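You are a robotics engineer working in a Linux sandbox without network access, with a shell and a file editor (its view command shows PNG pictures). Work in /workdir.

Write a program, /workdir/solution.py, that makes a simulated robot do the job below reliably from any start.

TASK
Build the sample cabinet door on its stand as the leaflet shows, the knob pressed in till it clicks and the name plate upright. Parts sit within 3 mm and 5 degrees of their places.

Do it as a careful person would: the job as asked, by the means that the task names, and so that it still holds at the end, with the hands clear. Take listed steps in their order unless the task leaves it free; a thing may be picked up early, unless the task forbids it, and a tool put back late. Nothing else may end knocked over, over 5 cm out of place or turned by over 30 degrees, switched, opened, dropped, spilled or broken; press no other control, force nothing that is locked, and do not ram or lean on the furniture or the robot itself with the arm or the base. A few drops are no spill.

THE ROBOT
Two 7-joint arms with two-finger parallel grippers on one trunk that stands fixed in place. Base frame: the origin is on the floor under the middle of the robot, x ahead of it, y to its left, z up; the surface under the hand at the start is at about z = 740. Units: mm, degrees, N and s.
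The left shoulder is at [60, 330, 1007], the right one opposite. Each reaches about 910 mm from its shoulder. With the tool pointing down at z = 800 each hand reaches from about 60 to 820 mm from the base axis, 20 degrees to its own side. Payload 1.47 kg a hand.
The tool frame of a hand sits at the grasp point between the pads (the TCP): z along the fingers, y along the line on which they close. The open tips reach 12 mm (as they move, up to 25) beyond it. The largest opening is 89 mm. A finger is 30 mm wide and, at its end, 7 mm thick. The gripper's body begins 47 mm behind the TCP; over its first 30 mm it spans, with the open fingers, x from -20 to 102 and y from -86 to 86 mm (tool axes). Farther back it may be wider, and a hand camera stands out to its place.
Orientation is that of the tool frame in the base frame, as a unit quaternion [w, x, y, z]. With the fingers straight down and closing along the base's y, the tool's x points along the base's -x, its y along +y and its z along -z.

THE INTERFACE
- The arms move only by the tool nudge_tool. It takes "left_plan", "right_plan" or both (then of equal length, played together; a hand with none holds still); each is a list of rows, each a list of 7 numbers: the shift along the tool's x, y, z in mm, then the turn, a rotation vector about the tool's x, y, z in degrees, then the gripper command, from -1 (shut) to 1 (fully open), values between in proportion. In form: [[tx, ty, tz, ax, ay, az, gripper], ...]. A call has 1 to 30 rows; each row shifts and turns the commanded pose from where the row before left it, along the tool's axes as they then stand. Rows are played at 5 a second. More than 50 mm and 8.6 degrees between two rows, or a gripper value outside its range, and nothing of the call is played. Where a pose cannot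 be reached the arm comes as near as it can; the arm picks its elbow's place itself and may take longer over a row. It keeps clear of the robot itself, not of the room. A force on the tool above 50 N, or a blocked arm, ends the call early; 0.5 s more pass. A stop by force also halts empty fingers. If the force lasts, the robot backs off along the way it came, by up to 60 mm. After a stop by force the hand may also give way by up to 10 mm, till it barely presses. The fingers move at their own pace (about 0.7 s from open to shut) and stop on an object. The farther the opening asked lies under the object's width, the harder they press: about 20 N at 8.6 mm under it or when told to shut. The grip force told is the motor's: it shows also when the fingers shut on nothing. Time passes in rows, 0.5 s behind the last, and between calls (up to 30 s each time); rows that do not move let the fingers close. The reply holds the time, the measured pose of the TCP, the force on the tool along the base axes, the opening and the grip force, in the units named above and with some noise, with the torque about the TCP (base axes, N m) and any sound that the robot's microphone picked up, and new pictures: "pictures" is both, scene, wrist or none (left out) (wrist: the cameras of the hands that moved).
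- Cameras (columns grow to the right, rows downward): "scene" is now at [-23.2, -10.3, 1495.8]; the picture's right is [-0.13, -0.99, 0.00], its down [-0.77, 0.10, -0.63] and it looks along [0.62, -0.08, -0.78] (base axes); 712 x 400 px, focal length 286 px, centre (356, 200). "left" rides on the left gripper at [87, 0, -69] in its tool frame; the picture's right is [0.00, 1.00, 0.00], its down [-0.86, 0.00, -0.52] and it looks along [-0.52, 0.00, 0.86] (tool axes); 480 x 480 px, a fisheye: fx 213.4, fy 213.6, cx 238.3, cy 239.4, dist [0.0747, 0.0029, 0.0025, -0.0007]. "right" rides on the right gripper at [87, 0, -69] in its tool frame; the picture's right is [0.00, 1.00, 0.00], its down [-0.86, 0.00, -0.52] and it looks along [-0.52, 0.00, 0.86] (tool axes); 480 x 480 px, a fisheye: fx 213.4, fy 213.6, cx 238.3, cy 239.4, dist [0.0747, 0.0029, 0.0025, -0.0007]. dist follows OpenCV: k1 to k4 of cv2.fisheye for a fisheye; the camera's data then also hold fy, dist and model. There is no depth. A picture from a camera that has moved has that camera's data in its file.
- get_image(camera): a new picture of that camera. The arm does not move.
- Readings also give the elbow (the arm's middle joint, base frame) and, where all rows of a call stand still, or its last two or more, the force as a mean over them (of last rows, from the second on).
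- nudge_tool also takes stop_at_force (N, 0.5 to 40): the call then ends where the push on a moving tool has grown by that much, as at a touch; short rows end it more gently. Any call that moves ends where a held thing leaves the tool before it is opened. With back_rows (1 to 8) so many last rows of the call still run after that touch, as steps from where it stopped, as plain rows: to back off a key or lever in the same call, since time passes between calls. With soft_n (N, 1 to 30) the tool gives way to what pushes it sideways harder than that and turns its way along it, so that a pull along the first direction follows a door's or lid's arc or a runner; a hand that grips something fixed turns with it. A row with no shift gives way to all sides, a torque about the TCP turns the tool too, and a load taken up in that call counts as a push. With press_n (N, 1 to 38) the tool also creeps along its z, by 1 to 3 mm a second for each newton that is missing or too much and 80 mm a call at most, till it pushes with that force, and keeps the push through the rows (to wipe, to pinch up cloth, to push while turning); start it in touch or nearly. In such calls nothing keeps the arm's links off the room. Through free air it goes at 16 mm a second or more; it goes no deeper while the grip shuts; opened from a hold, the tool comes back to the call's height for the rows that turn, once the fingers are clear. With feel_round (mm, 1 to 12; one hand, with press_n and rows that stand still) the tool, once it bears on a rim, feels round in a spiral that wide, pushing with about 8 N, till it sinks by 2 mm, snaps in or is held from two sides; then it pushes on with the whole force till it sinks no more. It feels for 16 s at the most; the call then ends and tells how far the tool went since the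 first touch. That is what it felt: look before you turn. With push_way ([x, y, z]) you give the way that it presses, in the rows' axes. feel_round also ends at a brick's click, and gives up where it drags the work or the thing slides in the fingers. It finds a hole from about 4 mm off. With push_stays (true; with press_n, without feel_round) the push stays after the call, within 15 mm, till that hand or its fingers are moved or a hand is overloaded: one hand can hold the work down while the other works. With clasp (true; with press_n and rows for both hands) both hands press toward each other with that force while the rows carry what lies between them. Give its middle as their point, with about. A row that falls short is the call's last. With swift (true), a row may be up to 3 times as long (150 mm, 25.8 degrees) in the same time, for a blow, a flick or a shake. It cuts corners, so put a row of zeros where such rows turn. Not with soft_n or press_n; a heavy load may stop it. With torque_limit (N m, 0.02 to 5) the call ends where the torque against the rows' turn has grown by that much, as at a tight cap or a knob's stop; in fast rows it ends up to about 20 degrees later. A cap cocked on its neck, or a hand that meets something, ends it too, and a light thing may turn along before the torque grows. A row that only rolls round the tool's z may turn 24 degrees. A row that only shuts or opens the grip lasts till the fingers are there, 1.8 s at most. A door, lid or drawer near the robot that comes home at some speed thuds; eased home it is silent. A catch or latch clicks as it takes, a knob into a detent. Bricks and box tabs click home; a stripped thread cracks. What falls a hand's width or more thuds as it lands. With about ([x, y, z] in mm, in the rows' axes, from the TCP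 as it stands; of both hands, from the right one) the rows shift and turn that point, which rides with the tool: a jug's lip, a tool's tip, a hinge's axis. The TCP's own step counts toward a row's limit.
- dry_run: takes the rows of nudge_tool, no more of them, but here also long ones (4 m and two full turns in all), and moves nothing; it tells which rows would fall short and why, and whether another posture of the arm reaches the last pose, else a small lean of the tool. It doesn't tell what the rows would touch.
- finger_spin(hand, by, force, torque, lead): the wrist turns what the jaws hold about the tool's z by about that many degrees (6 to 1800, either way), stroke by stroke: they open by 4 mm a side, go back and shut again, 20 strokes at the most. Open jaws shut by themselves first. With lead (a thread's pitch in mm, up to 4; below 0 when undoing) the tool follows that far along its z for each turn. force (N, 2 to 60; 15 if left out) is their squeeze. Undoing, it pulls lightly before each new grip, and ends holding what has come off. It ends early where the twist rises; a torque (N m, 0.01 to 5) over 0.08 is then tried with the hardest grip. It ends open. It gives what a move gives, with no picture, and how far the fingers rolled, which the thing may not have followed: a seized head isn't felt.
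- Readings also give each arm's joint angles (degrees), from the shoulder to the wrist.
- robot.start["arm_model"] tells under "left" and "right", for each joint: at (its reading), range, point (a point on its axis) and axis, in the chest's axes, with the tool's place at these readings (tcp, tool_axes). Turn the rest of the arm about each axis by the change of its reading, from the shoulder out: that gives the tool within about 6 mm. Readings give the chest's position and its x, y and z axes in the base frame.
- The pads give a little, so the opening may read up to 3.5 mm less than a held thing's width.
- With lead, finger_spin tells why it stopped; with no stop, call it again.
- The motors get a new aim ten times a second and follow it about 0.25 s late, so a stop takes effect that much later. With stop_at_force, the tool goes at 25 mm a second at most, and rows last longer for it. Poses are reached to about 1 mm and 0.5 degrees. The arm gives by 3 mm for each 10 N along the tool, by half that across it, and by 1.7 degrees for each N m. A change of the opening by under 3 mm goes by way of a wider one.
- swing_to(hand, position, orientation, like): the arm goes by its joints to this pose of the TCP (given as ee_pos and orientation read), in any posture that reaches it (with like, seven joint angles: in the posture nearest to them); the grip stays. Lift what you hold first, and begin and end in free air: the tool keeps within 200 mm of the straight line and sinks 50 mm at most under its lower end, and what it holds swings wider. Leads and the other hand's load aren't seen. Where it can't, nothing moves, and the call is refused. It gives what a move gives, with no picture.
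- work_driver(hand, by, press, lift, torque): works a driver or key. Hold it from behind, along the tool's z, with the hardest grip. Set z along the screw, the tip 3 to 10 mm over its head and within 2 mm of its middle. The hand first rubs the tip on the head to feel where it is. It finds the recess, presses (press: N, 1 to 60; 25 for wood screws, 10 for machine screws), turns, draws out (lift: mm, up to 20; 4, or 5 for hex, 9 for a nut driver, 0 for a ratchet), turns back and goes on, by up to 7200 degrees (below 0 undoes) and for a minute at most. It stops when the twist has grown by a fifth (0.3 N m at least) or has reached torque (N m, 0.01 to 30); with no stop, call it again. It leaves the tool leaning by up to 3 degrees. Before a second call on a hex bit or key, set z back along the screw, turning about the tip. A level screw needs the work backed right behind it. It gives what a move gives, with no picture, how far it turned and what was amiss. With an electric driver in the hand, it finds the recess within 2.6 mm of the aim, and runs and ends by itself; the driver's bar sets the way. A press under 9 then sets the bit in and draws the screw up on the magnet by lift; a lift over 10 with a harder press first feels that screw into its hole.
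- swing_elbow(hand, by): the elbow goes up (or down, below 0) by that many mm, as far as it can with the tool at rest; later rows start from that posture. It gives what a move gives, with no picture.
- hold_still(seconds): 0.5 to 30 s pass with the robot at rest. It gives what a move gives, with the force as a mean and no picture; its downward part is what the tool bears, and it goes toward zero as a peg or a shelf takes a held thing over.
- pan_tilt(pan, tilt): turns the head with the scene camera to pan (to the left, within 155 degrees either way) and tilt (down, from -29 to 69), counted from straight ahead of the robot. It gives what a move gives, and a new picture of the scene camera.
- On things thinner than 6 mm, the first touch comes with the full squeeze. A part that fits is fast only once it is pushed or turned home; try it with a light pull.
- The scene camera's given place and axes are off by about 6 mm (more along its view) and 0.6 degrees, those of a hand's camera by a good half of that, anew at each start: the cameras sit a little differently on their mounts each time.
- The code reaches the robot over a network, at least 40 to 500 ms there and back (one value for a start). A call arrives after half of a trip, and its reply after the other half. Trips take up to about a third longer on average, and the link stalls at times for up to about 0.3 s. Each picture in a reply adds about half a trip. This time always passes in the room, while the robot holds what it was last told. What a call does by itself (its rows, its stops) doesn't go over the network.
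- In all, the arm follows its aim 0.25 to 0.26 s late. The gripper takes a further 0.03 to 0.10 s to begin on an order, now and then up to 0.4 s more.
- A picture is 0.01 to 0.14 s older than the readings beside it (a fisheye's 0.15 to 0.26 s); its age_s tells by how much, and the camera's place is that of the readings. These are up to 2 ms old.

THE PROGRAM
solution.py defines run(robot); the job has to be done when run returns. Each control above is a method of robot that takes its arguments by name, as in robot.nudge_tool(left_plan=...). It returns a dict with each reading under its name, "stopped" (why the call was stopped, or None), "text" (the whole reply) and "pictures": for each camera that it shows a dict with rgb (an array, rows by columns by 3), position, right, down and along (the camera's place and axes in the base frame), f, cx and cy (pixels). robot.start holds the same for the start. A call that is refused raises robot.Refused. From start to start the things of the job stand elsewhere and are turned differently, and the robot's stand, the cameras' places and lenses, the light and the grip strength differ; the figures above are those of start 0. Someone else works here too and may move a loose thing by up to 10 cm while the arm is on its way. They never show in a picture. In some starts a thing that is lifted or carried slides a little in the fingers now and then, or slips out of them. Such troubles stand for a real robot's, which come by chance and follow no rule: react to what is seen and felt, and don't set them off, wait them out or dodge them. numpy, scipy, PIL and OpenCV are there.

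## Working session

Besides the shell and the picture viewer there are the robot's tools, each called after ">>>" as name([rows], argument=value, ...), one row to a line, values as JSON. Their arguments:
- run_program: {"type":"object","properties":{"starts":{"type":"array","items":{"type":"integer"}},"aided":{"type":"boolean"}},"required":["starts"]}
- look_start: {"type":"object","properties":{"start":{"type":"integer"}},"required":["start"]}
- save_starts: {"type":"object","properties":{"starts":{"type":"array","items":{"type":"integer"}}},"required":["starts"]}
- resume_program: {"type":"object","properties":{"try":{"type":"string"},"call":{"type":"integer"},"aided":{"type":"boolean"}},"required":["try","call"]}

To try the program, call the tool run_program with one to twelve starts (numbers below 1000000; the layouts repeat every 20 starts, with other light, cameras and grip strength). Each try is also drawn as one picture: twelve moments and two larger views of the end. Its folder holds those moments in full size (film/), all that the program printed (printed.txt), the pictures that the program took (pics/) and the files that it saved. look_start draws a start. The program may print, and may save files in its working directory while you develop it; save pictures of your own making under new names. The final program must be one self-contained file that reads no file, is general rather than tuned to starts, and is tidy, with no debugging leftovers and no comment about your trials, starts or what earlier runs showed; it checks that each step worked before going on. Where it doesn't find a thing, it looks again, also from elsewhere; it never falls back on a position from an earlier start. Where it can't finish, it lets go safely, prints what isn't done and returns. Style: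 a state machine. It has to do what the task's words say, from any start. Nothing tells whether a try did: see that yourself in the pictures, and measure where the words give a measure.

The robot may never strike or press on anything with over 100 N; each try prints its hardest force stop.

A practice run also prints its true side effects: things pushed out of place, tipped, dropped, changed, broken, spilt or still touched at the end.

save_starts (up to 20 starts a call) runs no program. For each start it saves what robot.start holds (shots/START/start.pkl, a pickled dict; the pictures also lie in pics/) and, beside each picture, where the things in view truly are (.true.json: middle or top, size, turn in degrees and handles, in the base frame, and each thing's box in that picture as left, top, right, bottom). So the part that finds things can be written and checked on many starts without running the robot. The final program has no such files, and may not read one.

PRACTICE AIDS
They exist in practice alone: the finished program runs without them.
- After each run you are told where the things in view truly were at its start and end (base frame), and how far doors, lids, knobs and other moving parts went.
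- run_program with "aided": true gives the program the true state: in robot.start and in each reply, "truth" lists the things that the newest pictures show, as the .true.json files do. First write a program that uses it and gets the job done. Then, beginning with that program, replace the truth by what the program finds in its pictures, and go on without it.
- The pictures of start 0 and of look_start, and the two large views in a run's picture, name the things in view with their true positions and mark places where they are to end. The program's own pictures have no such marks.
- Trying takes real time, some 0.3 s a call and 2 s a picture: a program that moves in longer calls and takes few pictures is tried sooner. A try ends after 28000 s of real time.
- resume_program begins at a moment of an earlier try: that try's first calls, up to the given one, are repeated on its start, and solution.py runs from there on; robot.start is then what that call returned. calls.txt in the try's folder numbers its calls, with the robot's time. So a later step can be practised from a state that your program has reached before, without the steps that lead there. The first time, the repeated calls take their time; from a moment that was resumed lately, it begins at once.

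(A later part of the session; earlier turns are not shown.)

```bash
cd /workdir/dev; cat job.py
```

```text
# ---------------------------------------------------------------- the job

SIDE = {'left': 1, 'right': -1}
OTHER = {'left': 'right', 'right': 'left'}
TRIES = 9  # troubles with one part before the job is given up
AWKWARD = 16.0  # the cost of a plan above which it is worth laying the part down another way


class Builder:
    """The state machine. Each state is a method that returns the next state."""

    def __init__(self, robot):
        self.rig, self.bench = Rig(robot), Bench()
        self.planner = Planner(self.rig.chains, self.bench)
        self.stand, self.todo = self.bench['stand'], list(STEPS)
        self.early = [step for step in STEPS if step.part not in PACKED]  # loose parts that may need moving first
        self.spots = []  # free places on the table
        self.doubts = {'knob'}  # parts that need a close look
        self.lost = None  # a body that is no longer where the bench has it
        self.barred = []  # grasps that have failed
        self.hand, self.grasp, self.pick, self.delivery = HANDS[0], None, None, None
        self.seat = None  # where the held part is going, in the stand's frame
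        self.anchor = None  # how it was last known to lie in the hand
        self.parted = None  # where it left the hand
        self.retreat = None  # the tool's way out of what it is in
        self.relay = None  # the plan of the hand that is to take the part over
        self.giver = None  # the grasp of the hand that is holding the part out
        self.troubles, self.surveys, self.surveyed = 0, 0, False

    def run(self):
        state = self.survey
        while state:
            try:
                state = state()
            except Trouble as trouble:
                print(f'{self.step.part if self.todo else "end"}: {trouble}')
                self.troubles += 1
                state = self.recover if self.troubles < 2 * TRIES else None
        print('Not done: ' + ', '.join(step.part for step in self.todo) if self.todo else 'The door is built.')

    @property
    def step(self):
        return (self.early or self.todo)[0]

    @property
    def part(self):
        return self.bench[self.step.part]

    @property
    def way(self):
        return self.stand.T[:3, :3] @ self.step.way

    def goals(self):
        step = self.step
        return [Goal(self.stand.T @ step.seat @ turn, self.way, step.travel, step.slide, 0) for turn in self.part.shape.turns]

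    def home(self, short=0.0):
        """The tool's pose when the part is so far short of its seat."""
        return shifted(self.stand.T @ self.seat @ inv(self.part.T), -short * self.way)

    def short(self):
        """How far the part is short of its seat."""
        return (self.home()[:3, 3] - self.rig.tool(self.hand)[:3, 3]) @ self.way

    # ---- moving and looking

    def around(self, hand):
        """All that a hand has to keep clear of: the bench, the other arm and its load."""
        other = OTHER[hand]
        loads = [b.solids({other: self.rig.tool(other)}) for b in self.bench.values() if b.hand == other]
        return np.vstack([self.planner.obstacles(), grown(self.rig.arm(other), 10), *loads])

    def travel(self, hand, stretch):
        """Takes a hand along a free route to the start of a stretch. False if there is none."""
        rig, chain = self.rig, self.rig.chains[hand]
        load = next((b for b in self.bench.values() if b.hand == hand), None)
        path = self.planner.route(hand, rig.joints(hand), stretch.q, hand_boxes(rig.opening(hand)), load, self.around(hand))
        if path is None:
            return False
        if hand == self.hand:
            self.retreat = None
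        stops = [q for a, b in zip(path, path[1:]) for q in np.linspace(a, b, int((np.abs(a - b) / STRIDE).max()) + 2)[1:]]
        for q, T in zip(stops, [*chain.forward(stops)[0][:-1], stretch.T]):
            rig.swing(hand, T, q)
        return True

    def go(self, hand, T):
        """Takes a hand to T if that is free and in reach."""
        obstacles = self.around(hand)
        free = clearance(solids(T, hand_boxes(self.rig.opening(hand))), obstacles)[0] > 25
        stretch = free and self.planner.stretch(hand, [T], obstacles, self.rig.joints(hand))
        return bool(stretch) and self.travel(hand, stretch)

    def park(self, hand):
        T = downward((230, 430 * SIDE[hand], 1100), 60 * SIDE[hand])
        if gap(self.rig.tool(hand), T)[0] > 20 and not self.go(hand, T):
            raise Trouble(f'the {hand} hand finds no way to its rest')

    def overview(self):
        """Pictures of the whole bench from the head and from above; each time from other places."""
        rig, shift = self.rig, ((0, 0), (40, -130), (40, 130))[self.surveys % 3]
        rig.call('pan_tilt', pan=shift[1] / 10 - 6, tilt=54)
        views = [rig.view('scene', rig.now['pictures']['scene'])]
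        for hand in (h for h in HANDS if h not in rig.loads):
            rig.grip(hand, WIDEST)
            for x, y, yaw, lean in ((400, 220, 0, 0), (500, 20, 90, -10), (480, 200, 190, -10)):
                if self.go(hand, downward((x + shift[0], SIDE[hand] * y + shift[1] - 70, 1050), SIDE[hand] * yaw, lean)):
                    views.append(rig.look(hand))
            self.park(hand)
        return views

    def close_ups(self, point, count, hands=None, aside=-30):
        """Pictures of a point from the nearer hand, turned differently for each and as near as there is room."""
        views = []
        for hand in hands or sorted(HANDS, key=lambda h: -SIDE[h] * point[1]):
            if not views:
                self.park(OTHER[hand])
                self.rig.grip(hand, WIDEST)
            for yaw in () if views else (10, 100, 190, 280):
                for height in (110, 150, 200, 280):
                    T = downward(point + height * Z, SIDE[hand] * yaw)
                    if len(views) < count and self.go(hand, shifted(T, aside * T[:3, 0])):
                        views.append(self.rig.look(hand))
                        break
        return views

    def fence(self):
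        """Keeps the hands off whatever may stand to the left and right of the kit."""
        ys = np.concatenate([apply(b.T, b.shape.corners)[:, 1] for b in self.bench.known(self.bench['leaflet']) if not b.hand])
        self.planner.unknown = [box(200, 1100, *span, TABLE, TABLE + 105) for span in ((ys.max() + 60, 1200), (-1200, ys.min() - 60))]

    def sight(self):
        """Looks how the part lies in the hand, from that hand and from the head. Returns the hand's picture."""
        view = self.rig.look(self.hand)
        if self.part.shape is KNOB:
            self.bench.in_fingers(self.part, view)
            return view
        views = [view, self.rig.look('scene')]
        for _ in range(3):
            if not self.bench.in_hand(self.part, self.anchor, views, self.grasp.width):
                break
            self.anchor = self.part.T
        return view

    # ---- states: finding

    def survey(self):
        """Looks over the bench for all that is not known."""
        bench, mounts, first = self.bench, list(self.rig.mounts.values()), not self.spots
        for hand in HANDS:
            self.park(hand)
        if self.lost:
            bench.put(self.lost, None)
        self.lost, self.surveyed, self.planner.unknown = None, False, [UNSEEN]
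        views = self.overview()
        self.surveys += 1
        for name in ('stand', 'stile holder', 'panel holder', 'leaflet'):
            if bench[name].T is None and bench.find(bench[name], views, mounts=mounts if first else ()) and first:
                bench.calibrate(views, mounts)
        if any(bench[name].T is None for name in ('stand', 'stile holder', 'panel holder')):
            raise Trouble('the stand or a holder is not to be seen')
        self.fence()
        if first:
            for hand in HANDS:
                views += self.close_ups((self.stand.middle + vec(300, -70, 800)) / 2, 3, [hand])
            bench.calibrate(views, mounts)
            self.spots = bare_spots(views)
        for name, body in bench.items():
            fell = self.parted if body is self.part and self.troubles % 3 else None
            if body.T is None and name != 'leaflet' and bench.find(body, views, self.surveys > 1, fell=fell):
                self.spots += [body.middle[:2]] if first else []
                self.doubts |= set() if first else {name}
        if first:
            bench.calibrate(views, mounts)
        self.fence()
        self.surveyed = True
        log('survey', *[k for k, b in bench.items() if b.T is None], *mounts)
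        return self.choose

    def choose(self):
        """Turns to the next part; of the two rails it takes the one that lies the right way up."""
        if self.todo and self.part.base is self.stand:
            self.todo.pop(0)
            self.troubles, self.barred = 0, []
        if not self.todo or self.troubles >= TRIES:
            return self.give_up
        bench, (lower, upper) = self.bench, (self.bench['lower rail'], self.bench['upper rail'])
        if all(b.T is not None and not b.base and not b.hand for b in (lower, upper)) and lower.T[2, 2] < upper.T[2, 2] - 0.5:
            bench['lower rail'], bench['upper rail'] = upper, lower
        if self.part.T is None:
            raise Trouble('the part is not to be seen')
        if self.part.hand:
            return self.reroute
        if self.step.part in self.doubts and not self.part.base:
            return self.examine
        return self.foresee if self.early else self.prepare

    def examine(self):
        """Looks closely how a loose part lies."""
        bench, part, marked = self.bench, self.part, len(self.part.shape.marks)
        views = self.close_ups(part.middle, 4, aside=20) if marked else self.close_ups(part.middle, 2)
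        self.doubts.discard(self.step.part)
        if views and not (bench.find(part, views, True) if part.shape is KNOB else bench.follow(part, views)):
            self.lost = part
            raise Trouble('the part is not where it seemed to be')
        if marked:
            part.T = rightly_turned(part, views, bench.known(part))
        return self.choose

    def seek(self):
        """Looks for a part that has left the hand: in the seat or holder below that place, else all over the bench."""
        bench, step = self.bench, self.step
        seats = [(self.stand, step.seat)] if step.part != 'knob' or self.rig.clicked() else []
        if step.part in PACKED:
            seats.append((bench[PACKED[step.part][0]], pose(PACKED[step.part][1])))
        for base, seat in seats if self.parted is not None else ():
            point = apply(base.T @ seat, self.part.shape.middle)
            if norm((point - self.parted)[:2]) < 40 and bench.sits(self.part, base, seat, self.close_ups(point, 2)):
                return self.choose
        return self.survey

    # ---- states: fetching

    def foresee(self):
        """Tries a loose part's step on the model. If the door would be in the way by then, the part is moved now."""
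        done = [(self.bench[step.part], self.bench[step.part].T, step.seat) for step in STEPS[:STEPS.index(self.step)]]
        for body, _, seat in done:
            body.T = self.stand.T @ seat
        plan = self.planner.direct(self.part, self.goals(), patience=20)
        for body, T, _ in done:
            body.T = T
        log('foresee', self.step.part, plan and plan.cost)
        return self.go_on if plan and plan.cost < AWKWARD else self.prepare

    def go_on(self):
        """Leaves the loose part where it is till its turn comes."""
        self.early.pop(0)
        self.troubles, self.barred = 0, []
        return self.choose

    def prepare(self):
        """Plans the grasp; if no one grasp serves well, the part is first laid down another way or handed over."""
        planner, part, fences = self.planner, self.part, self.planner.unknown
        for planner.unknown in (fences, []):
            plans = [] if self.early else [planner.direct(part, self.goals(), self.barred)]
            if not any(plan and plan.cost < AWKWARD for plan in plans):
                plans.append(planner.by_table(part, self.goals(), self.spots, self.barred))
                if not self.early and part.shape is not KNOB:
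                    plans.append(planner.by_hand(part, self.goals(), self.barred))
            plan = min(filter(None, plans), key=lambda plan: plan.cost, default=None)
            if plan:
                _, self.grasp, self.pick, self.delivery, self.relay = plan
                self.hand = self.grasp.hand
                log('==', self.step.part, self.hand, self.grasp.width, plan.cost, 'lean', np.degrees(np.arccos(-0.99999 * vec((part.T @ self.grasp.G)[2, 2], (self.delivery.goal.T @ self.grasp.G)[2, 2]))), self.delivery.short, self.delivery.goal.travel, 'fence', len(planner.unknown), 't', self.rig.now['time'])
                return self.reach
            if self.early:
                return self.go_on
        self.fence()
        self.doubts.add(self.step.part)
        raise Trouble('no grasp serves')

    def check_part(self, within):
        """Looks at the part, which has to be within so many mm and degrees of where it was."""
        part, before = self.part, self.part.T
        view = self.rig.look(self.hand)
        if not self.bench.follow(part, [view]):
            log('  unseen', self.bench.last.support, self.bench.last.seen)
            raise Trouble('the part is not where it was')
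        if part.base:
            fit([(part, [view], moves(part.T, (1, 1, 0), (0.5, 0.5, 1)))], self.bench.known(), (4, 2))
        log('  seen', *gap(before @ self.grasp.G, part.T @ self.grasp.G), self.bench.last.support, self.bench.last.seen)
        if max(gap(before @ self.grasp.G, part.T @ self.grasp.G)) > within:
            raise Trouble('the part has been moved')

    def reach(self):
        """Brings the open hand before the part."""
        if not self.giver:
            self.park(OTHER[self.hand])
        self.rig.grip(self.hand, self.pick.opening)
        if not self.travel(self.hand, self.pick.stretch):
            self.barred.append(self.grasp)
            raise Trouble('no free route to the part')
        self.retreat = self.rig.aims[self.hand]
        self.check_part(6)
        return self.take

    def take(self):
        """Goes round the part with the fingers, and shuts them once it is seen between them."""
        rig, hand, part, grasp = self.rig, self.hand, self.part, self.grasp
        T = part.T @ grasp.G
        self.retreat = shifted(T, -BACK_OFF * T[:3, 2])
        rig.line(hand, self.retreat)
        free = rig.line(hand, T, 5, stop_at_force=5) and not rig.touching(hand)
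        if free:
            self.check_part(4)
            rig.settle(hand, part.T @ grasp.G, 0.9)
        if not free or rig.touching(hand):
            log('  touch', rig.now[hand + '_contact_force'], rig.tool(hand)[:3, 3] - T[:3, 3])
            self.barred.append(grasp)
            self.planner.wary = True
            raise Trouble('the fingers met something')
        log('  free', rig.now[hand + '_mean force'])
        offset = (inv(rig.tool(hand)) @ part.T - inv(grasp.G))[:3, 3]
        rig.grip(hand, 0)
        log('  grip', rig.opening(hand), rig.now[hand + '_gripper_force'])
        if abs(rig.opening(hand) - grasp.width + 1) > 3:
            self.barred.append(grasp)
            raise Trouble('the fingers did not shut on the part')
        part.T, part.hand, part.base = shifted(inv(grasp.G), offset * (1, 0, 1)), hand, None
        rig.loads[hand], rig.sounds, self.anchor = grasp.width, '', part.T
        self.doubts.discard(self.step.part)
        self.planner.wary, self.parted = False, None
        return self.take_over if self.giver else self.lift

    def lift(self):
        """Draws the part up, clear of its holder and its neighbours."""
        rig, hand = self.rig, self.hand
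        self.retreat = shifted(rig.aims[hand], LIFT * Z)
        if not rig.line(hand, self.retreat, 5, stop_at_force=15):
            raise Trouble('the part does not come up')
        self.sight()
        return self.carry

    def reroute(self):
        """Plans anew for the part as it is held: to its seat, or else down onto the table."""
        part, near = self.part, self.rig.joints(self.hand)
        self.grasp = self.grasp._replace(G=inv(part.T))
        unfit = self.early or self.troubles >= TRIES or self.stand.T is None or self.step.part in self.doubts
        seats = [] if unfit else self.goals()
        for goals in (seats, sum(self.planner.lay_goals(part, self.spots), [])):
            found = [d for d in (self.planner.place(part, self.grasp, near, goal) for goal in goals) if d]
            if found:
                self.delivery = min(found, key=lambda d: d.cost)
                return self.carry
        raise Trouble('no place in reach for the part')

    def carry(self):
        """Takes the part to its joint, or to its place on the table."""
        self.park(OTHER[self.hand])
        if not self.travel(self.hand, self.delivery.stretch):
            raise Trouble('no free route with the part')
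        self.retreat = self.rig.aims[self.hand]
        return self.hold_out if self.relay else self.align if self.delivery.goal.travel else self.lay

    def hold_out(self):
        """Holds the part where the other hand is to take it; to that hand it is like a part at rest."""
        self.sight()
        self.rig.settle(self.hand, self.delivery.goal.T @ inv(self.part.T))
        self.giver = self.grasp._replace(G=inv(self.part.T))
        self.part.T, self.part.hand = self.delivery.goal.T, None
        _, self.grasp, self.pick, self.delivery, self.relay = self.relay
        self.hand, self.retreat = self.grasp.hand, None
        return self.reach

    def take_over(self):
        """Takes the first hand off the part."""
        rig, giver = self.rig, self.giver
        self.giver, self.retreat = None, None
        rig.grip(giver.hand, slack(giver.width))
        rig.shift(giver.hand, -APART * rig.aims[giver.hand][:3, 2], 10)
        self.sight()
        return self.carry

    def lay(self):
        """Lowers the part onto the table and lets go."""
        rig, hand, part, goal = self.rig, self.hand, self.part, self.delivery.goal
        self.sight()
        rig.line(hand, shifted(goal.T @ inv(part.T), HOVER * Z))
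        rig.shift(hand, (self.delivery.short - HOVER - 1) * Z, 1.5, stop_at_force=3)
        self.let_go(goal.T, BACK_OFF)
        self.doubts.add(self.step.part)
        self.troubles, self.barred = self.troubles + 1, []
        return self.go_on if self.early else self.choose

    def let_go(self, T, distance):
        """Opens the hand on the part, which stays at T, and draws back."""
        rig, hand = self.rig, self.hand
        self.part.T, self.part.hand = T, None
        self.retreat = shifted(rig.aims[hand], -distance * rig.aims[hand][:3, 2])
        rig.grip(hand, slack(self.grasp.width))
        rig.line(hand, self.retreat, 10)

    # ---- states: joining

    def check_door(self, views):
        """Brings the stand's place up to date; it has to be about where it was."""
        before = self.stand.T
        if not self.bench.follow(self.stand, views) and not self.bench.follow(self.stand, [self.rig.look('scene')]):
            log('  door unseen', self.bench.last.support, self.bench.last.seen)
            self.lost = self.stand
            raise Trouble('the stand is not where it was')
        log('  door', (inv(before) @ self.stand.T)[:2, 3], yaw_of(inv(before) @ self.stand.T), self.bench.last.support, self.bench.last.seen)
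        if max(gap(before, self.stand.T)) > 6:
            raise Trouble('the stand has been moved')

    def align(self):
        """Looks at the part and its joint; a wide part that hides the joint is first held aside."""
        rig, hand = self.rig, self.hand
        self.seat = inv(self.stand.T) @ self.delivery.goal.T
        views = [self.sight()]
        if self.part.shape is CROWN:
            across = self.stand.T[:3, 1]
            rig.shift(hand, -100 * across * np.sign(across @ self.stand.middle))
            views.append(rig.look(hand))
            rig.line(hand, self.retreat)
        self.check_door(views)
        self.retreat = self.home(self.step.travel + HOVER)
        rig.line(hand, self.retreat)
        if not rig.line(hand, self.home(self.step.travel + 6), 5, stop_at_force=4):
            raise Trouble('the part met something before its joint')
        self.check_door([self.sight()] + views[1:])
        return self.click if self.part.shape is KNOB else self.enter

    def probes(self, spread=1.0):
        """Sets the part just before its joint, again and again, with a new look now and then.

        The places lie on a spiral; in every third round, on the line along which the part can swivel in the fingers.
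        """
        rig, hand, step = self.rig, self.hand, self.step
        pitch, joint = (0.55, 0.8, 0.45, 1.1)[self.troubles % 4], (self.stand.T @ self.seat)[:3, 3]
        for k in range(20):
            if k:
                rig.shift(hand, -self.way * (step.travel + 3 - self.short()))
            if k % 6 == 2:
                self.sight()
            out = np.sqrt(max(0, k - 1))
            aside = self.stand.T[:3, :3] @ (rot(step.way, 137.5 * k + 50 * self.troubles) @ X * spread * pitch * out)
            if self.troubles % 3 == 2:
                aside = unit(np.cross(self.way, rig.aims[hand][:3, 1])) * 0.6 * k * (-1) ** k
            twist = pivot(joint, self.way, 0.15 * out * np.sin(1.7 * k))
            rig.settle(hand, shifted(twist @ self.home(step.travel + 3), aside))
            rel(self, 'aligned')
            yield
        raise Trouble('the part does not go in')

    def enter(self):
        """Feels for the joint with light touches; the plate, which is held stiffly, can also be slid round on its rim."""
        rig, hand, travel = self.rig, self.hand, self.step.travel
        entered = travel - min(5, travel / 2)
        for _ in self.probes():
            rig.shift(hand, self.way * (3 + min(10, travel)), 1.5, stop_at_force=3)
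            rel(self, 'entered')
            if self.short() >= entered and self.part.shape is PLATE:
                rig.press(hand, self.way, 8, feel_round=2.5)
                rel(self, 'felt')
            if self.short() < entered:
                return self.insert

    def insert(self):
        """Slides the part down its joint and presses it home."""
        rig, hand, end = self.rig, self.hand, self.delivery.short
        while self.short() > end + 1:
            before = self.short()
            rig.shift(hand, self.way * min(80, before - end), 4, stop_at_force=6)
            rel(self, 'on')
            if self.short() > before - 2:
                break
        if not end:
            rig.press(hand, self.way, 12)
            rel(self, 'pressed')
            rig.shift(hand, -3.5 * self.way)
        if self.short() > self.step.slide + 3:
            raise Trouble('the part sticks in its joint')
        return self.release

    def click(self):
        """Pushes the knob in till it is heard to click, and brings the door back upright. Failing that, it is gripped afresh."""
        rig, hand = self.rig, self.hand
        self.doubts.add(self.step.part)
        for _ in self.probes((0.7, 1, 1.4)):
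            for force, short in ((3, np.inf), (5, 2.5), (7, 0)):
                rig.shift(hand, self.way * (self.short() + 11), 0.8, stop_at_force=force)
                rig.call('hold_still', seconds=0.5)
                rel(self, 'pushed')
                if rig.clicked():
                    rig.shift(hand, self.way * self.short(), 2)
                    return self.release
                if self.short() > short:
                    break

    def release(self):
        """Lets go of the part in its joint."""
        depth = self.step.travel - self.delivery.short
        self.let_go(self.stand.T @ self.seat, BACK_OFF + max(0, depth - 60))
        return self.verify

    def verify(self):
        """Looks whether the part sits where it should."""
        part = self.part
        if not self.bench.sits(part, self.stand, self.seat, [self.rig.look(self.hand)]):
            self.parted, part.T = part.middle, None
            raise Trouble('the part is not seen in its seat')
        return self.choose

    # ---- states: trouble and the end

    def recover(self):
        """Takes the hand out of whatever it is in, and goes on from what is known. An empty hand opens first."""
        rig, hand = self.rig, self.hand
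        if self.todo and self.part.hand and hand not in rig.loads:
            self.parted = apply(rig.tool(hand), self.part.middle)
            self.part.hand, self.part.T = None, None
        if self.pick and hand not in rig.loads:
            rig.grip(hand, self.pick.opening)
        if self.retreat is not None:
            rig.line(hand, self.retreat, 5, stop_at_force=20)
            self.retreat = None
        giver, self.giver, self.relay = self.giver, None, None
        if giver:
            self.hand = self.part.hand = giver.hand
            self.grasp, self.anchor, self.part.T = giver, inv(giver.G), inv(giver.G)
            return self.recover
        if not self.todo or self.troubles >= TRIES:
            return self.give_up
        if self.lost or not self.surveyed:
            return self.survey
        if self.part.T is None:
            return self.seek
        if not self.part.hand:
            views = self.close_ups(self.part.middle, 2)
            if not views or not self.bench.follow(self.part, views):
                self.lost = self.part
                return self.survey
        return self.choose

    def give_up(self):
        """Puts down what a hand still holds, and takes both hands out of the way."""
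        if self.todo and self.part.hand:
            return self.reroute
        if self.early and self.surveyed:
            return self.go_on
        for hand in HANDS:
            self.park(hand)


def run(robot):
    Builder(robot).run()
```

```bash
cd /workdir/dev; cat plan.py rig.py aid.py
```

```text
# ---------------------------------------------------------------- planning

# The table, the camera's mast and the feet of the two arms.
FIXTURES = solids(np.eye(4), [box(-300, 1200, -1500, 1500, TABLE - 100, TABLE), box(-300, 0, -80, 80, TABLE, 1600),
                              centred(130, 130, TABLE, 1000, 60, 330), centred(130, 130, TABLE, 1000, 60, -330)])[0]
# The space that things may fill before the bench has been seen.
UNSEEN = box(150, 1100, -900, 900, TABLE, TABLE + 250)
# The layer over the table in which the flat samples lie that are no part of the kit.
LITTER = solids(np.eye(4), box(0, 1200, -1500, 1500, TABLE, TABLE + 13.5))[0]
BACK_OFF, LIFT, HOVER = 60.0, 45.0, 25.0
APART = 140.0  # how far the hands keep from the part before and after a hand-over
STRIDE = vec(45, 45, 45, 45, 45, 45, 100)  # the most that each joint turns in one swing

# A way to hold a part: the tool's pose in the part's frame and the width between the pads.
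Grasp = namedtuple('Grasp', 'hand G width cost')
# A pick: its cost, the opening with which the hand comes in, and its stretch.
Pick = namedtuple('Pick', 'cost opening stretch')
# A stretch of straight moves: its cost, the posture to begin it in, and the tool's pose there.
Stretch = namedtuple('Stretch', 'cost q T')
# A pose for a part, with its way in, travel and slide as in a Step.
Goal = namedtuple('Goal', 'T way travel slide cost')
# How a held part gets to a goal, and how far short of it the hand lets go.
Delivery = namedtuple('Delivery', 'cost goal short stretch')
# All that one hand does with a part; relay is the other hand's plan if it takes the part over.
Plan = namedtuple('Plan', 'cost grasp pick delivery relay', defaults=[None])


def slack(width):
    """The opening with which the hand lets go of a thing of this width."""
    return min(WIDEST, width + 14)


def grasps(shape):
    """Each hand on each handle, coming from every side, either way round. A stile should not be seen end-on."""
    for handle in shape.handles:
        first = -X if handle.axis[2] else -Z
        for angle in range(0, 360, 5 if shape is PLATE else 15):
            z = rot(handle.axis, angle) @ first
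            tcp = handle.point + z * (handle.beyond - tip_reach(handle.width))
            for side, hand in product((1, -1), HANDS):
                G = tool_pose(tcp, z, side * np.cross(handle.axis, z))
                end_on = shape in (PLAIN, DRILLED) and norm(apply(G, CAMERA)[:2]) < 30
                yield Grasp(hand, G, handle.width, handle.cost + 5 * end_on)


def grasp_cost(grasp, barred):
    """A grasp is the less welcome, the more of its like have failed."""
    gaps = [(b.hand, *gap(grasp.G, b.G)) for b in barred]
    return grasp.cost + sum(4 * (hand == grasp.hand and angle < 20) + 3 * (distance < 5) for hand, distance, angle in gaps)


def joint_distance(a, b):
    return np.abs((a - b) * vec(1, 1, 1, 1, 0.6, 0.6, 0.4)).sum(-1)


def lean_cost(T):
    """Fingers that point down are liked best."""
    lean = np.degrees(np.arccos(np.clip(-T[2, 2], -1, 1)))
    return lean / 40 + (lean / 50) ** 2 if lean < 105 else np.inf


class Planner:
    """Finds grasps, postures and routes that keep hands, arms and loads clear of the things on the bench."""

    def __init__(self, chains, bench):
        self.chains, self.bench = chains, bench
        self.unknown = [UNSEEN]
        self.wary = False  # whether the fingers have met something near the part
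        self.random = np.random.default_rng(0)

    def obstacles(self, *without):
        """The fixtures, the space not known to be free, and all that no hand holds."""
        return np.vstack([FIXTURES, solids(np.eye(4), self.unknown)[0]] + [b.solids({}) for b in self.bench.known(*without) if not b.hand])

    def stretch(self, hand, poses, obstacles, near):
        """The best posture at the first pose, not far from near, from which the arm can pass through them all."""
        chain, later = self.chains[hand], None
        for T in poses[::-1]:
            Q, cost = chain.postures(T)
            if later is not None and len(Q):
                allowed = 25 + gap(T, later[2])[0] / 5
                change = np.abs(Q[:, None] - later[0]).max(2)
                cost = cost + np.where(change < allowed, later[1] + change / 40, np.inf).min(1)
            Q, cost = Q[np.isfinite(cost)], cost[np.isfinite(cost)]
            if not len(Q):
                return None
            room = clearance(chain.forward(Q)[1][:, 2:], obstacles)
            if room.max() < 6:
                return None
            later = Q[room >= 6], (cost + (40 - room) / 20)[room >= 6], T
        cost = later[1] / len(poses) + (joint_distance(later[0], near) / 250) ** 2
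        return Stretch(cost.min(), later[0][cost.argmin()], poses[0])

    def pick(self, body, grasp):
        """The way in to this grasp and up with the body, if there is one."""
        T = body.T @ grasp.G
        if not np.isfinite(lean_cost(T)):
            return None
        everything = self.obstacles()
        way_in, way_up = sweep(T, -BACK_OFF * T[:3, 2]), sweep(T, LIFT * Z)
        shut = clearance(solids(way_up, hand_boxes(grasp.width)), self.obstacles(body)).min()
        if shut < 1.5:
            return None
        options, low = [], clearance(solids(T, finger_boxes(grasp.width)), LITTER)[0] < 0
        for spare, extra in ((26, 0), (16, 0.1), (8, 0.5))[2 if self.wary else int(low):]:
            opening = min(WIDEST, grasp.width + spare)
            room = min(shut, clearance(solids(way_in, hand_boxes(opening)), everything).min())
            if room >= 1.5:
                options.append((max(0, 10 - room) / 4 + 3 * max(0, 3 - room) + extra + 6 * (low and self.wary), opening))
            if room >= min(shut, 9):
                break
        found = options and self.stretch(grasp.hand, [way_in[-1], T, way_up[-1]], everything, self.chains[grasp.hand].easy)
        return Pick(found.cost + min(options)[0], min(options)[1], found) if found else None

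    def place(self, body, grasp, near, goal):
        """The delivery of a body, held so, to a goal."""
        T = goal.T @ grasp.G
        if not np.isfinite(lean_cost(T)):
            return None
        obstacles, boxes = self.obstacles(body), hand_boxes(slack(grasp.width))
        way_in = sweep(T, -(goal.travel + HOVER) * goal.way, 4.0)[::-1]
        free = np.minimum.accumulate(clearance(solids(way_in, boxes), obstacles)) >= 3
        if not free[0]:
            return None
        end = way_in[free][-1]
        short = gap(end, T)[0]
        if short > goal.slide + 0.01:
            return None
        way_out = sweep(end, -(BACK_OFF + max(0, goal.travel - short - 60)) * T[:3, 2])
        room = clearance(solids(np.vstack([way_in[free], way_out]), boxes), obstacles).min()
        found = room >= 2.5 and self.stretch(grasp.hand, [way_in[0], end, way_out[-1]], obstacles, near)
        if not found:
            return None
        cost = goal.cost + found.cost + lean_cost(T) + (max(0, 10 - room) / 4 if not short else short / 30 + 2)
        mouth = apply(end @ inv(grasp.G), body.shape.middle) - goal.travel * goal.way
        seen = unhidden(apply(end, CAMERA), mouth[None], obstacles)[0] and in_picture(inv(grasp.G)[:3, 3])
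        return Delivery(cost + 6 * (goal.travel and not seen), goal, short, found)

    def direct(self, body, goals, barred=(), patience=60):
        """The best plan in which one grasp takes a body to one of the goals, or None."""
        options = []
        for grasp in grasps(body.shape):
            cost = grasp_cost(grasp, barred) + lean_cost(body.T @ grasp.G)
            if np.isfinite(cost):
                options += [(cost + goal.cost + lean_cost(goal.T @ grasp.G), cost, grasp, goal) for goal in goals]
        best, picks = None, {}
        for least, cost, grasp, goal in sorted(options, key=lambda o: o[0]):
            if least + 1.0 >= (best.cost if best else np.inf) or patience <= 0:
                break
            if id(grasp) not in picks:
                picks[id(grasp)] = self.pick(body, grasp)
            pick = picks[id(grasp)]
            delivery = pick and self.place(body, grasp, pick.stretch.q, goal)
            if delivery:
                patience -= 1
                if not best or cost + pick.cost + delivery.cost < best.cost:
                    best = Plan(cost + pick.cost + delivery.cost, grasp, pick, delivery)
        return best

    def lay_goals(self, body, spots):
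        """Goals for a body on the roomiest of these spots of the table: a list for each way to set it down."""
        shape, others = body.shape, self.obstacles(body)[1:]
        rooms = clearance(solids(np.array([pose((*spot, TABLE + 20)) for spot in spots]), centred(1, 1, 0, 1)), others, 130.0)
        goals = [[] for _ in shape.lays]
        for k in np.argsort(-rooms, kind='stable')[:3]:
            for R, some in zip(shape.lays, goals):
                for yaw in range(0, 360, 45):
                    T = flat_pose(*spots[k], 0, yaw) @ shape.resting(R)
                    if clearance(solids(T, shape.boxes), others)[0] > 25:
                        some += [Goal(T @ turn, -Z, 0, 15, (130 - rooms[k]) / 50) for turn in shape.turns]
        return goals

    def by_table(self, body, goals, spots, barred):
        """The best plan that lays a body down so that a second grasp can take it to the goals."""
        start, stops = body.T, []
        for some in filter(None, self.lay_goals(body, spots)):
            body.T = some[0].T
            onward = self.direct(body, goals, patience=5)
            body.T = start
            if onward or (body.shape is KNOB and abs(some[0].T[2, :3] @ start[2, :3]) < 0.9):
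                stops += [goal._replace(cost=goal.cost + (onward.cost if onward else 30)) for goal in some]
        return self.direct(body, stops, barred)

    def by_hand(self, body, goals, barred):
        """The best plan in which one hand picks a body up and holds it out, and the other takes it on to the goals."""
        givers, takers, found = [], [], []
        for grasp in grasps(body.shape):
            pick = lean_cost(body.T @ grasp.G) < 2.2 and self.pick(body, grasp)
            givers += [(grasp_cost(grasp, barred) + pick.cost, grasp, pick)] if pick else []
            for goal in goals:
                delivery = lean_cost(goal.T @ grasp.G) < 1.5 and self.place(body, grasp, self.chains[grasp.hand].easy, goal)
                takers += [(grasp_cost(grasp, barred) + delivery.cost, grasp, delivery)] if delivery else []
        pairs = [(a[0] + b[0], *a[1:], *b[1:]) for a, b in product(givers, takers) if a[1].hand != b[1].hand]
        for cost, first, pick, second, delivery in sorted(pairs, key=lambda pair: pair[0]):
            room = min(clearance(solids(sweep(a.G, -APART * a.G[:3, 2], 15), hand_boxes(slack(a.width))),
                                 solids(b.G, hand_boxes(b.width))[0]).min() for a, b in ((first, second), (second, first)))
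            meeting = room > 4 and self.meeting(body, first, second)
            if meeting:
                extra, goal, holding, coming = meeting
                cost += 3 + extra + max(0, 16 - room) / 3
                relay = Plan(cost, second, Pick(0, slack(second.width), coming), delivery)
                found.append(Plan(cost, first, pick, Delivery(0, goal, 0, holding), relay))
            if len(found) == 10:
                break
        return min(found, key=lambda plan: plan.cost, default=None)

    def meeting(self, body, first, second):
        """The best pose in the air for a body held with both these grasps: its cost, itself as a goal, and both hands' stretches."""
        toward = (first.G[:3, 2] - second.G[:3, 2]) * self.chains[first.hand].side
        frame = tool_pose(np.zeros(3), -Y, X) @ inv(tool_pose(body.shape.middle, toward, first.G[:3, 1]))
        obstacles, found = self.obstacles(body), []
        for point, yaw, roll in product(((360, 0, 950), (420, 0, 1120)), (0, -30, 30), range(0, 360, 30)):
            M = pose(point, rot(Z, yaw) @ rot(Y, roll)) @ frame
            ways = [sweep(T, -APART * T[:3, 2], 80) for T in (M @ first.G, M @ second.G)]
            hands = [solids(way, hand_boxes(WIDEST)) for way in ways]
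            if max(way[0][2, 2] for way in ways) > 0.3 or clearance(np.vstack(hands), obstacles).min() < 25:
                continue
            holding = self.stretch(first.hand, ways[0], np.vstack([obstacles, *hands[1]]), self.chains[first.hand].easy)
            arm = holding and np.vstack([obstacles, *hands[0], grown(self.chains[first.hand].forward(holding.q)[1][0], 30)])
            coming = holding and self.stretch(second.hand, ways[1][::-1], arm, self.chains[second.hand].easy)
            if coming:
                found.append((holding.cost + coming.cost, Goal(M, -Z, 0, 0, 0), holding, coming))
        return min(found, key=lambda meeting: meeting[0], default=None)

    def route(self, hand, start, end, boxes, load, obstacles):
        """Postures that lead from start to end by straight joint moves, or None."""
        chain = self.chains[hand]

        def room(Q):
            tools, links = chain.forward(Q)
            parts = [links[:, 2:], solids(tools, boxes)] + ([solids(tools @ load.T, load.shape.boxes)] if load else [])
            return clearance(np.hstack(parts), obstacles, 25.0), tools[:, :3, 3]

        ends, places = room([start, end])

        def free(Q):
            have, at = room(Q)
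            need = np.minimum(ends - 1, 0.7 * ends) + 0.08 * norm(at[:, None] - places)
            return have >= np.minimum(need.min(1), 22)

        nodes, barred, passed = [start, end], set(), set()
        for noise in (0, 0, 0, 12, 25, 40):
            Q = np.array(nodes)
            length = joint_distance(Q[:, None], Q) + 25
            for i, j in barred:
                length[i, j] = length[j, i] = 0
            for _ in range(150):
                before = dijkstra(length, indices=1, return_predecessors=True)[1]
                if before[0] < 0:
                    break
                path = [0]
                while path[-1] != 1:
                    path.append(before[path[-1]])
                for i, j in set(zip(path, path[1:])) - passed:
                    if not free(np.linspace(Q[i], Q[j], int(np.abs(Q[i] - Q[j]).max() / 1.5) + 3)).all():
                        barred.add((i, j))
                        length[i, j] = length[j, i] = 0
                        break
                    passed.add((i, j))
                else:
                    return Q[path]
            more = self.waypoints(chain, start, end, noise)
            nodes += list(more[free(more)])
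        return None

    def waypoints(self, chain, start, end, noise):
        """Random postures above and beside the straight way from start to end."""
        found = []
        for t in np.clip(self.random.uniform(-0.4, 1.4, 24), 0, 1):
            q = start + t * (end - start)
            offset = self.random.normal(0, 70, 3) * self.random.uniform(0, 2) + Z * self.random.uniform(0, 200)
            Q, cost = chain.postures(shifted(chain.forward(q)[0][0], offset))
            if len(Q):
                q = Q[(np.abs(Q - q).max(1) + 3 * cost).argmin()]
            found.append(q + self.random.normal(0, 1, 7) * noise)
        return np.clip(found, chain.limits[:, 0] + 6, chain.limits[:, 1] - 6)


# ---------------------------------------------------------------- the robot

class Trouble(Exception):
    """A step did not go as planned."""


class Refusal(Trouble):
    """The robot did not take an order."""


class Rig:
    """The robot's controls, its latest readings, and how its cameras sit on their mounts."""

    def __init__(self, robot):
        self.robot, self.now = robot, robot.start
        chest = pose(self.now['chest position'], np.array(self.now['chest axes']).T)
        self.chains = {h: Chain(self.now['arm_model'][h], chest) for h in HANDS}
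        self.orders = {h: 1.0 for h in HANDS}
        self.loads, self.sounds = {}, ''
        self.aims = {h: self.tool(h) for h in HANDS}
        self.mounts = {name: np.zeros(6) for name in (*HANDS, 'scene')}

    def call(self, control, **arguments):
        try:
            self.now = getattr(self.robot, control)(**arguments)
        except self.robot.Refused as refusal:
            raise Refusal(f'{control} was refused: {refusal}')
        self.sounds += str(self.now.get('heard') or '')
        for hand, width in list(self.loads.items()):
            if self.opening(hand) < max(1.5, width - 6):
                del self.loads[hand]
                self.aims[hand] = self.tool(hand)
                raise Trouble(f'the {hand} hand lost its load')
        return self.now

    def clicked(self):
        return 'snap' in self.sounds or 'click' in self.sounds

    def tool(self, hand):
        w, x, y, z = self.now[f'{hand}_orientation']
        return pose(self.now[f'{hand}_ee_pos'], Rotation.from_quat([x, y, z, w]).as_matrix())

    def joints(self, hand):
        return vec(*self.now[f'{hand}_joint angles'])

    def opening(self, hand):
        return float(np.clip(self.now[f'{hand}_opening'], 0, WIDEST))

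    def touching(self, hand):
        """Whether an empty hand at rest bears on something."""
        return norm(vec(*self.call('hold_still', seconds=0.5)[f'{hand}_mean force'])) > 2.5

    def arm(self, hand):
        """The solids of one arm and its hand as they stand."""
        links = self.chains[hand].forward(self.joints(hand))[1][0]
        return np.vstack([solids(self.tool(hand), hand_boxes(self.opening(hand)))[0], links])

    def play(self, hand, steps, **options):
        rows = [[*map(float, step), self.orders[hand]] for step in steps]
        return self.call('nudge_tool', **{f'{hand}_plan': rows}, **options)

    def line(self, hand, T, step=20.0, **options):
        """Moves the tool straight from its last aim to T. False if a force stopped it."""
        start = self.aims[hand]
        distance, angle = gap(start, T)
        n = int(max(distance / step, angle / 6)) + 1
        way = [blend(start, T, t) for t in np.linspace(0, 1, n + 1)]
        steps = [np.r_[D[:3, 3], rotvec(D[:3, :3])] for D in (inv(a) @ b for a, b in zip(way, way[1:]))]
        stopped = any(self.play(hand, steps[k:k + 30], **options)['stopped'] for k in range(0, n, 30))
        self.aims[hand] = self.tool(hand) if stopped else T
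        return not stopped

    def shift(self, hand, d, step=20.0, **options):
        return self.line(hand, shifted(self.aims[hand], d), step, **options)

    def settle(self, hand, T, within=0.5):
        """Moves to T through free air, and corrects the aim till the tool reads as there."""
        self.line(hand, T)
        for _ in range(3):
            distance, angle = gap(self.tool(hand), T)
            if distance < within and angle < 0.25:
                break
            self.aims[hand] = blend(T, self.tool(hand), 0.8)
            self.line(hand, T)

    def swing(self, hand, T, q):
        """Goes by the joints to T in the posture q; where that is refused, by short straight moves along that way."""
        x, y, z, w = Rotation.from_matrix(T[:3, :3]).as_quat()
        try:
            free = not self.call('swing_to', hand=hand, position=T[:3, 3].tolist(), orientation=[w, x, y, z], like=q.tolist())['stopped']
            self.aims[hand] = T
        except Refusal:
            log('  REFUSED', self.joints(hand), q, self.joints('left'), self.joints('right'))
            way = self.chains[hand].forward(np.linspace(self.joints(hand), q, 5))[0]
            free = all(self.line(hand, stop) for stop in (*way[1:-1], T))
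        if not free or max(gap(self.tool(hand), T)) > 10:
            self.aims[hand] = self.tool(hand)
            raise Trouble(f'the {hand} arm was stopped on its way')

    def grip(self, hand, opening):
        self.loads.pop(hand, None)
        self.orders[hand] = float(np.clip(2 * opening / WIDEST - 1, -1, 1))
        self.play(hand, [np.zeros(6)])

    def press(self, hand, way, force, rows=5, **options):
        """Creeps along way till the tool pushes with this force."""
        way = self.tool(hand)[:3, :3].T @ way
        self.play(hand, np.zeros((rows, 6)), press_n=force, push_way=way.tolist(), **options)
        self.aims[hand] = self.tool(hand)

    def look(self, camera):
        self.call('hold_still', seconds=0.5)
        return self.view(camera, self.robot.get_image(camera=camera)['pictures'][camera])

    def view(self, camera, data):
        blocks = [solids(self.tool(h), finger_boxes(self.opening(h)))[0] if h == camera else self.arm(h) for h in HANDS]
        return View(camera, data, self.mounts[camera], {h: self.tool(h) for h in HANDS}, np.vstack(blocks))




import pickle, traceback
np.set_printoptions(precision=2, suppress=True, linewidth=200)
SHOTS = []; LOG = open('log.txt', 'w'); _print = print
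def log(*a):
    _print(*[np.round(x, 1 if isinstance(x, np.ndarray) else 2) if isinstance(x, (np.ndarray, float)) else x for x in a], file=LOG, flush=True)
def print(*a):
    log('PRINT', *a); _print(*a)
_call = Rig.call; _view = Rig.view; N = [0]
def call(self, control, **kw):
    try: return _call(self, control, **kw)
    finally:
        r = self.now
        ex = {k: v for k, v in r.items() if not k.startswith(('left_', 'right_', 'chest', 'head', 'stopped in')) and k not in ('text', 'time', 'truth', 'pictures') and v and 'allow' not in k}
        if 'as much as was asked' in str(ex.get('stopped')): del ex['stopped']
        if ex: log('   !', control, r['time'], {k[-30:]: (v[-110:] if isinstance(v, str) else v) for k, v in ex.items()})
def look(self, camera):
    self.call('hold_still', seconds=0.5)
    g = self.robot.get_image(camera=camera); self.truth = g.get('truth')
    return self.view(camera, g['pictures'][camera])
def view(self, camera, data):
    v = _view(self, camera, data); tr = getattr(self, 'truth', None) or self.now.get('truth') or []; self.truth = None
    if isinstance(tr, dict): tr = tr['things']
    B = BUILDER[0].bench; names = {id(b): k for k, b in B.items()}
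    SHOTS.append(dict(tag='/'.join(f.name for f in traceback.extract_stack()[-5:-1] if f.name not in ('look', 'run')), name=camera, data=data, tools=v.tools, blocks=v.blocks, truth=tr, time=self.now['time'],
                      joints={h: self.joints(h) for h in HANDS}, opening={h: self.opening(h) for h in HANDS}, model=self.robot.start.get('arm_model'),
                      mount=v.mount.copy(), bodies={k: (b.T, b.hand, b.base and names[id(b.base)], b.seat) for k, b in B.items()}))
    log('     #%d' % (len(SHOTS) - 1), camera, self.now['time'])
    return v
Rig.call, Rig.look, Rig.view = call, look, view
def rel(self, tag):
    D = inv(self.stand.T) @ self.rig.tool(self.hand) @ self.part.T @ inv(self.seat)
    log('  ', tag, apply(D, self.seat[:3, 3]) - self.seat[:3, 3], self.rig.now[self.hand + '_contact_force'])
BUILDER = []
def run(robot):
    b = Builder(robot); BUILDER.append(b)
    try: experiment(b) if 'experiment' in globals() else b.run()
    finally: pickle.dump(SHOTS, open('shots.pkl', 'wb'))
```

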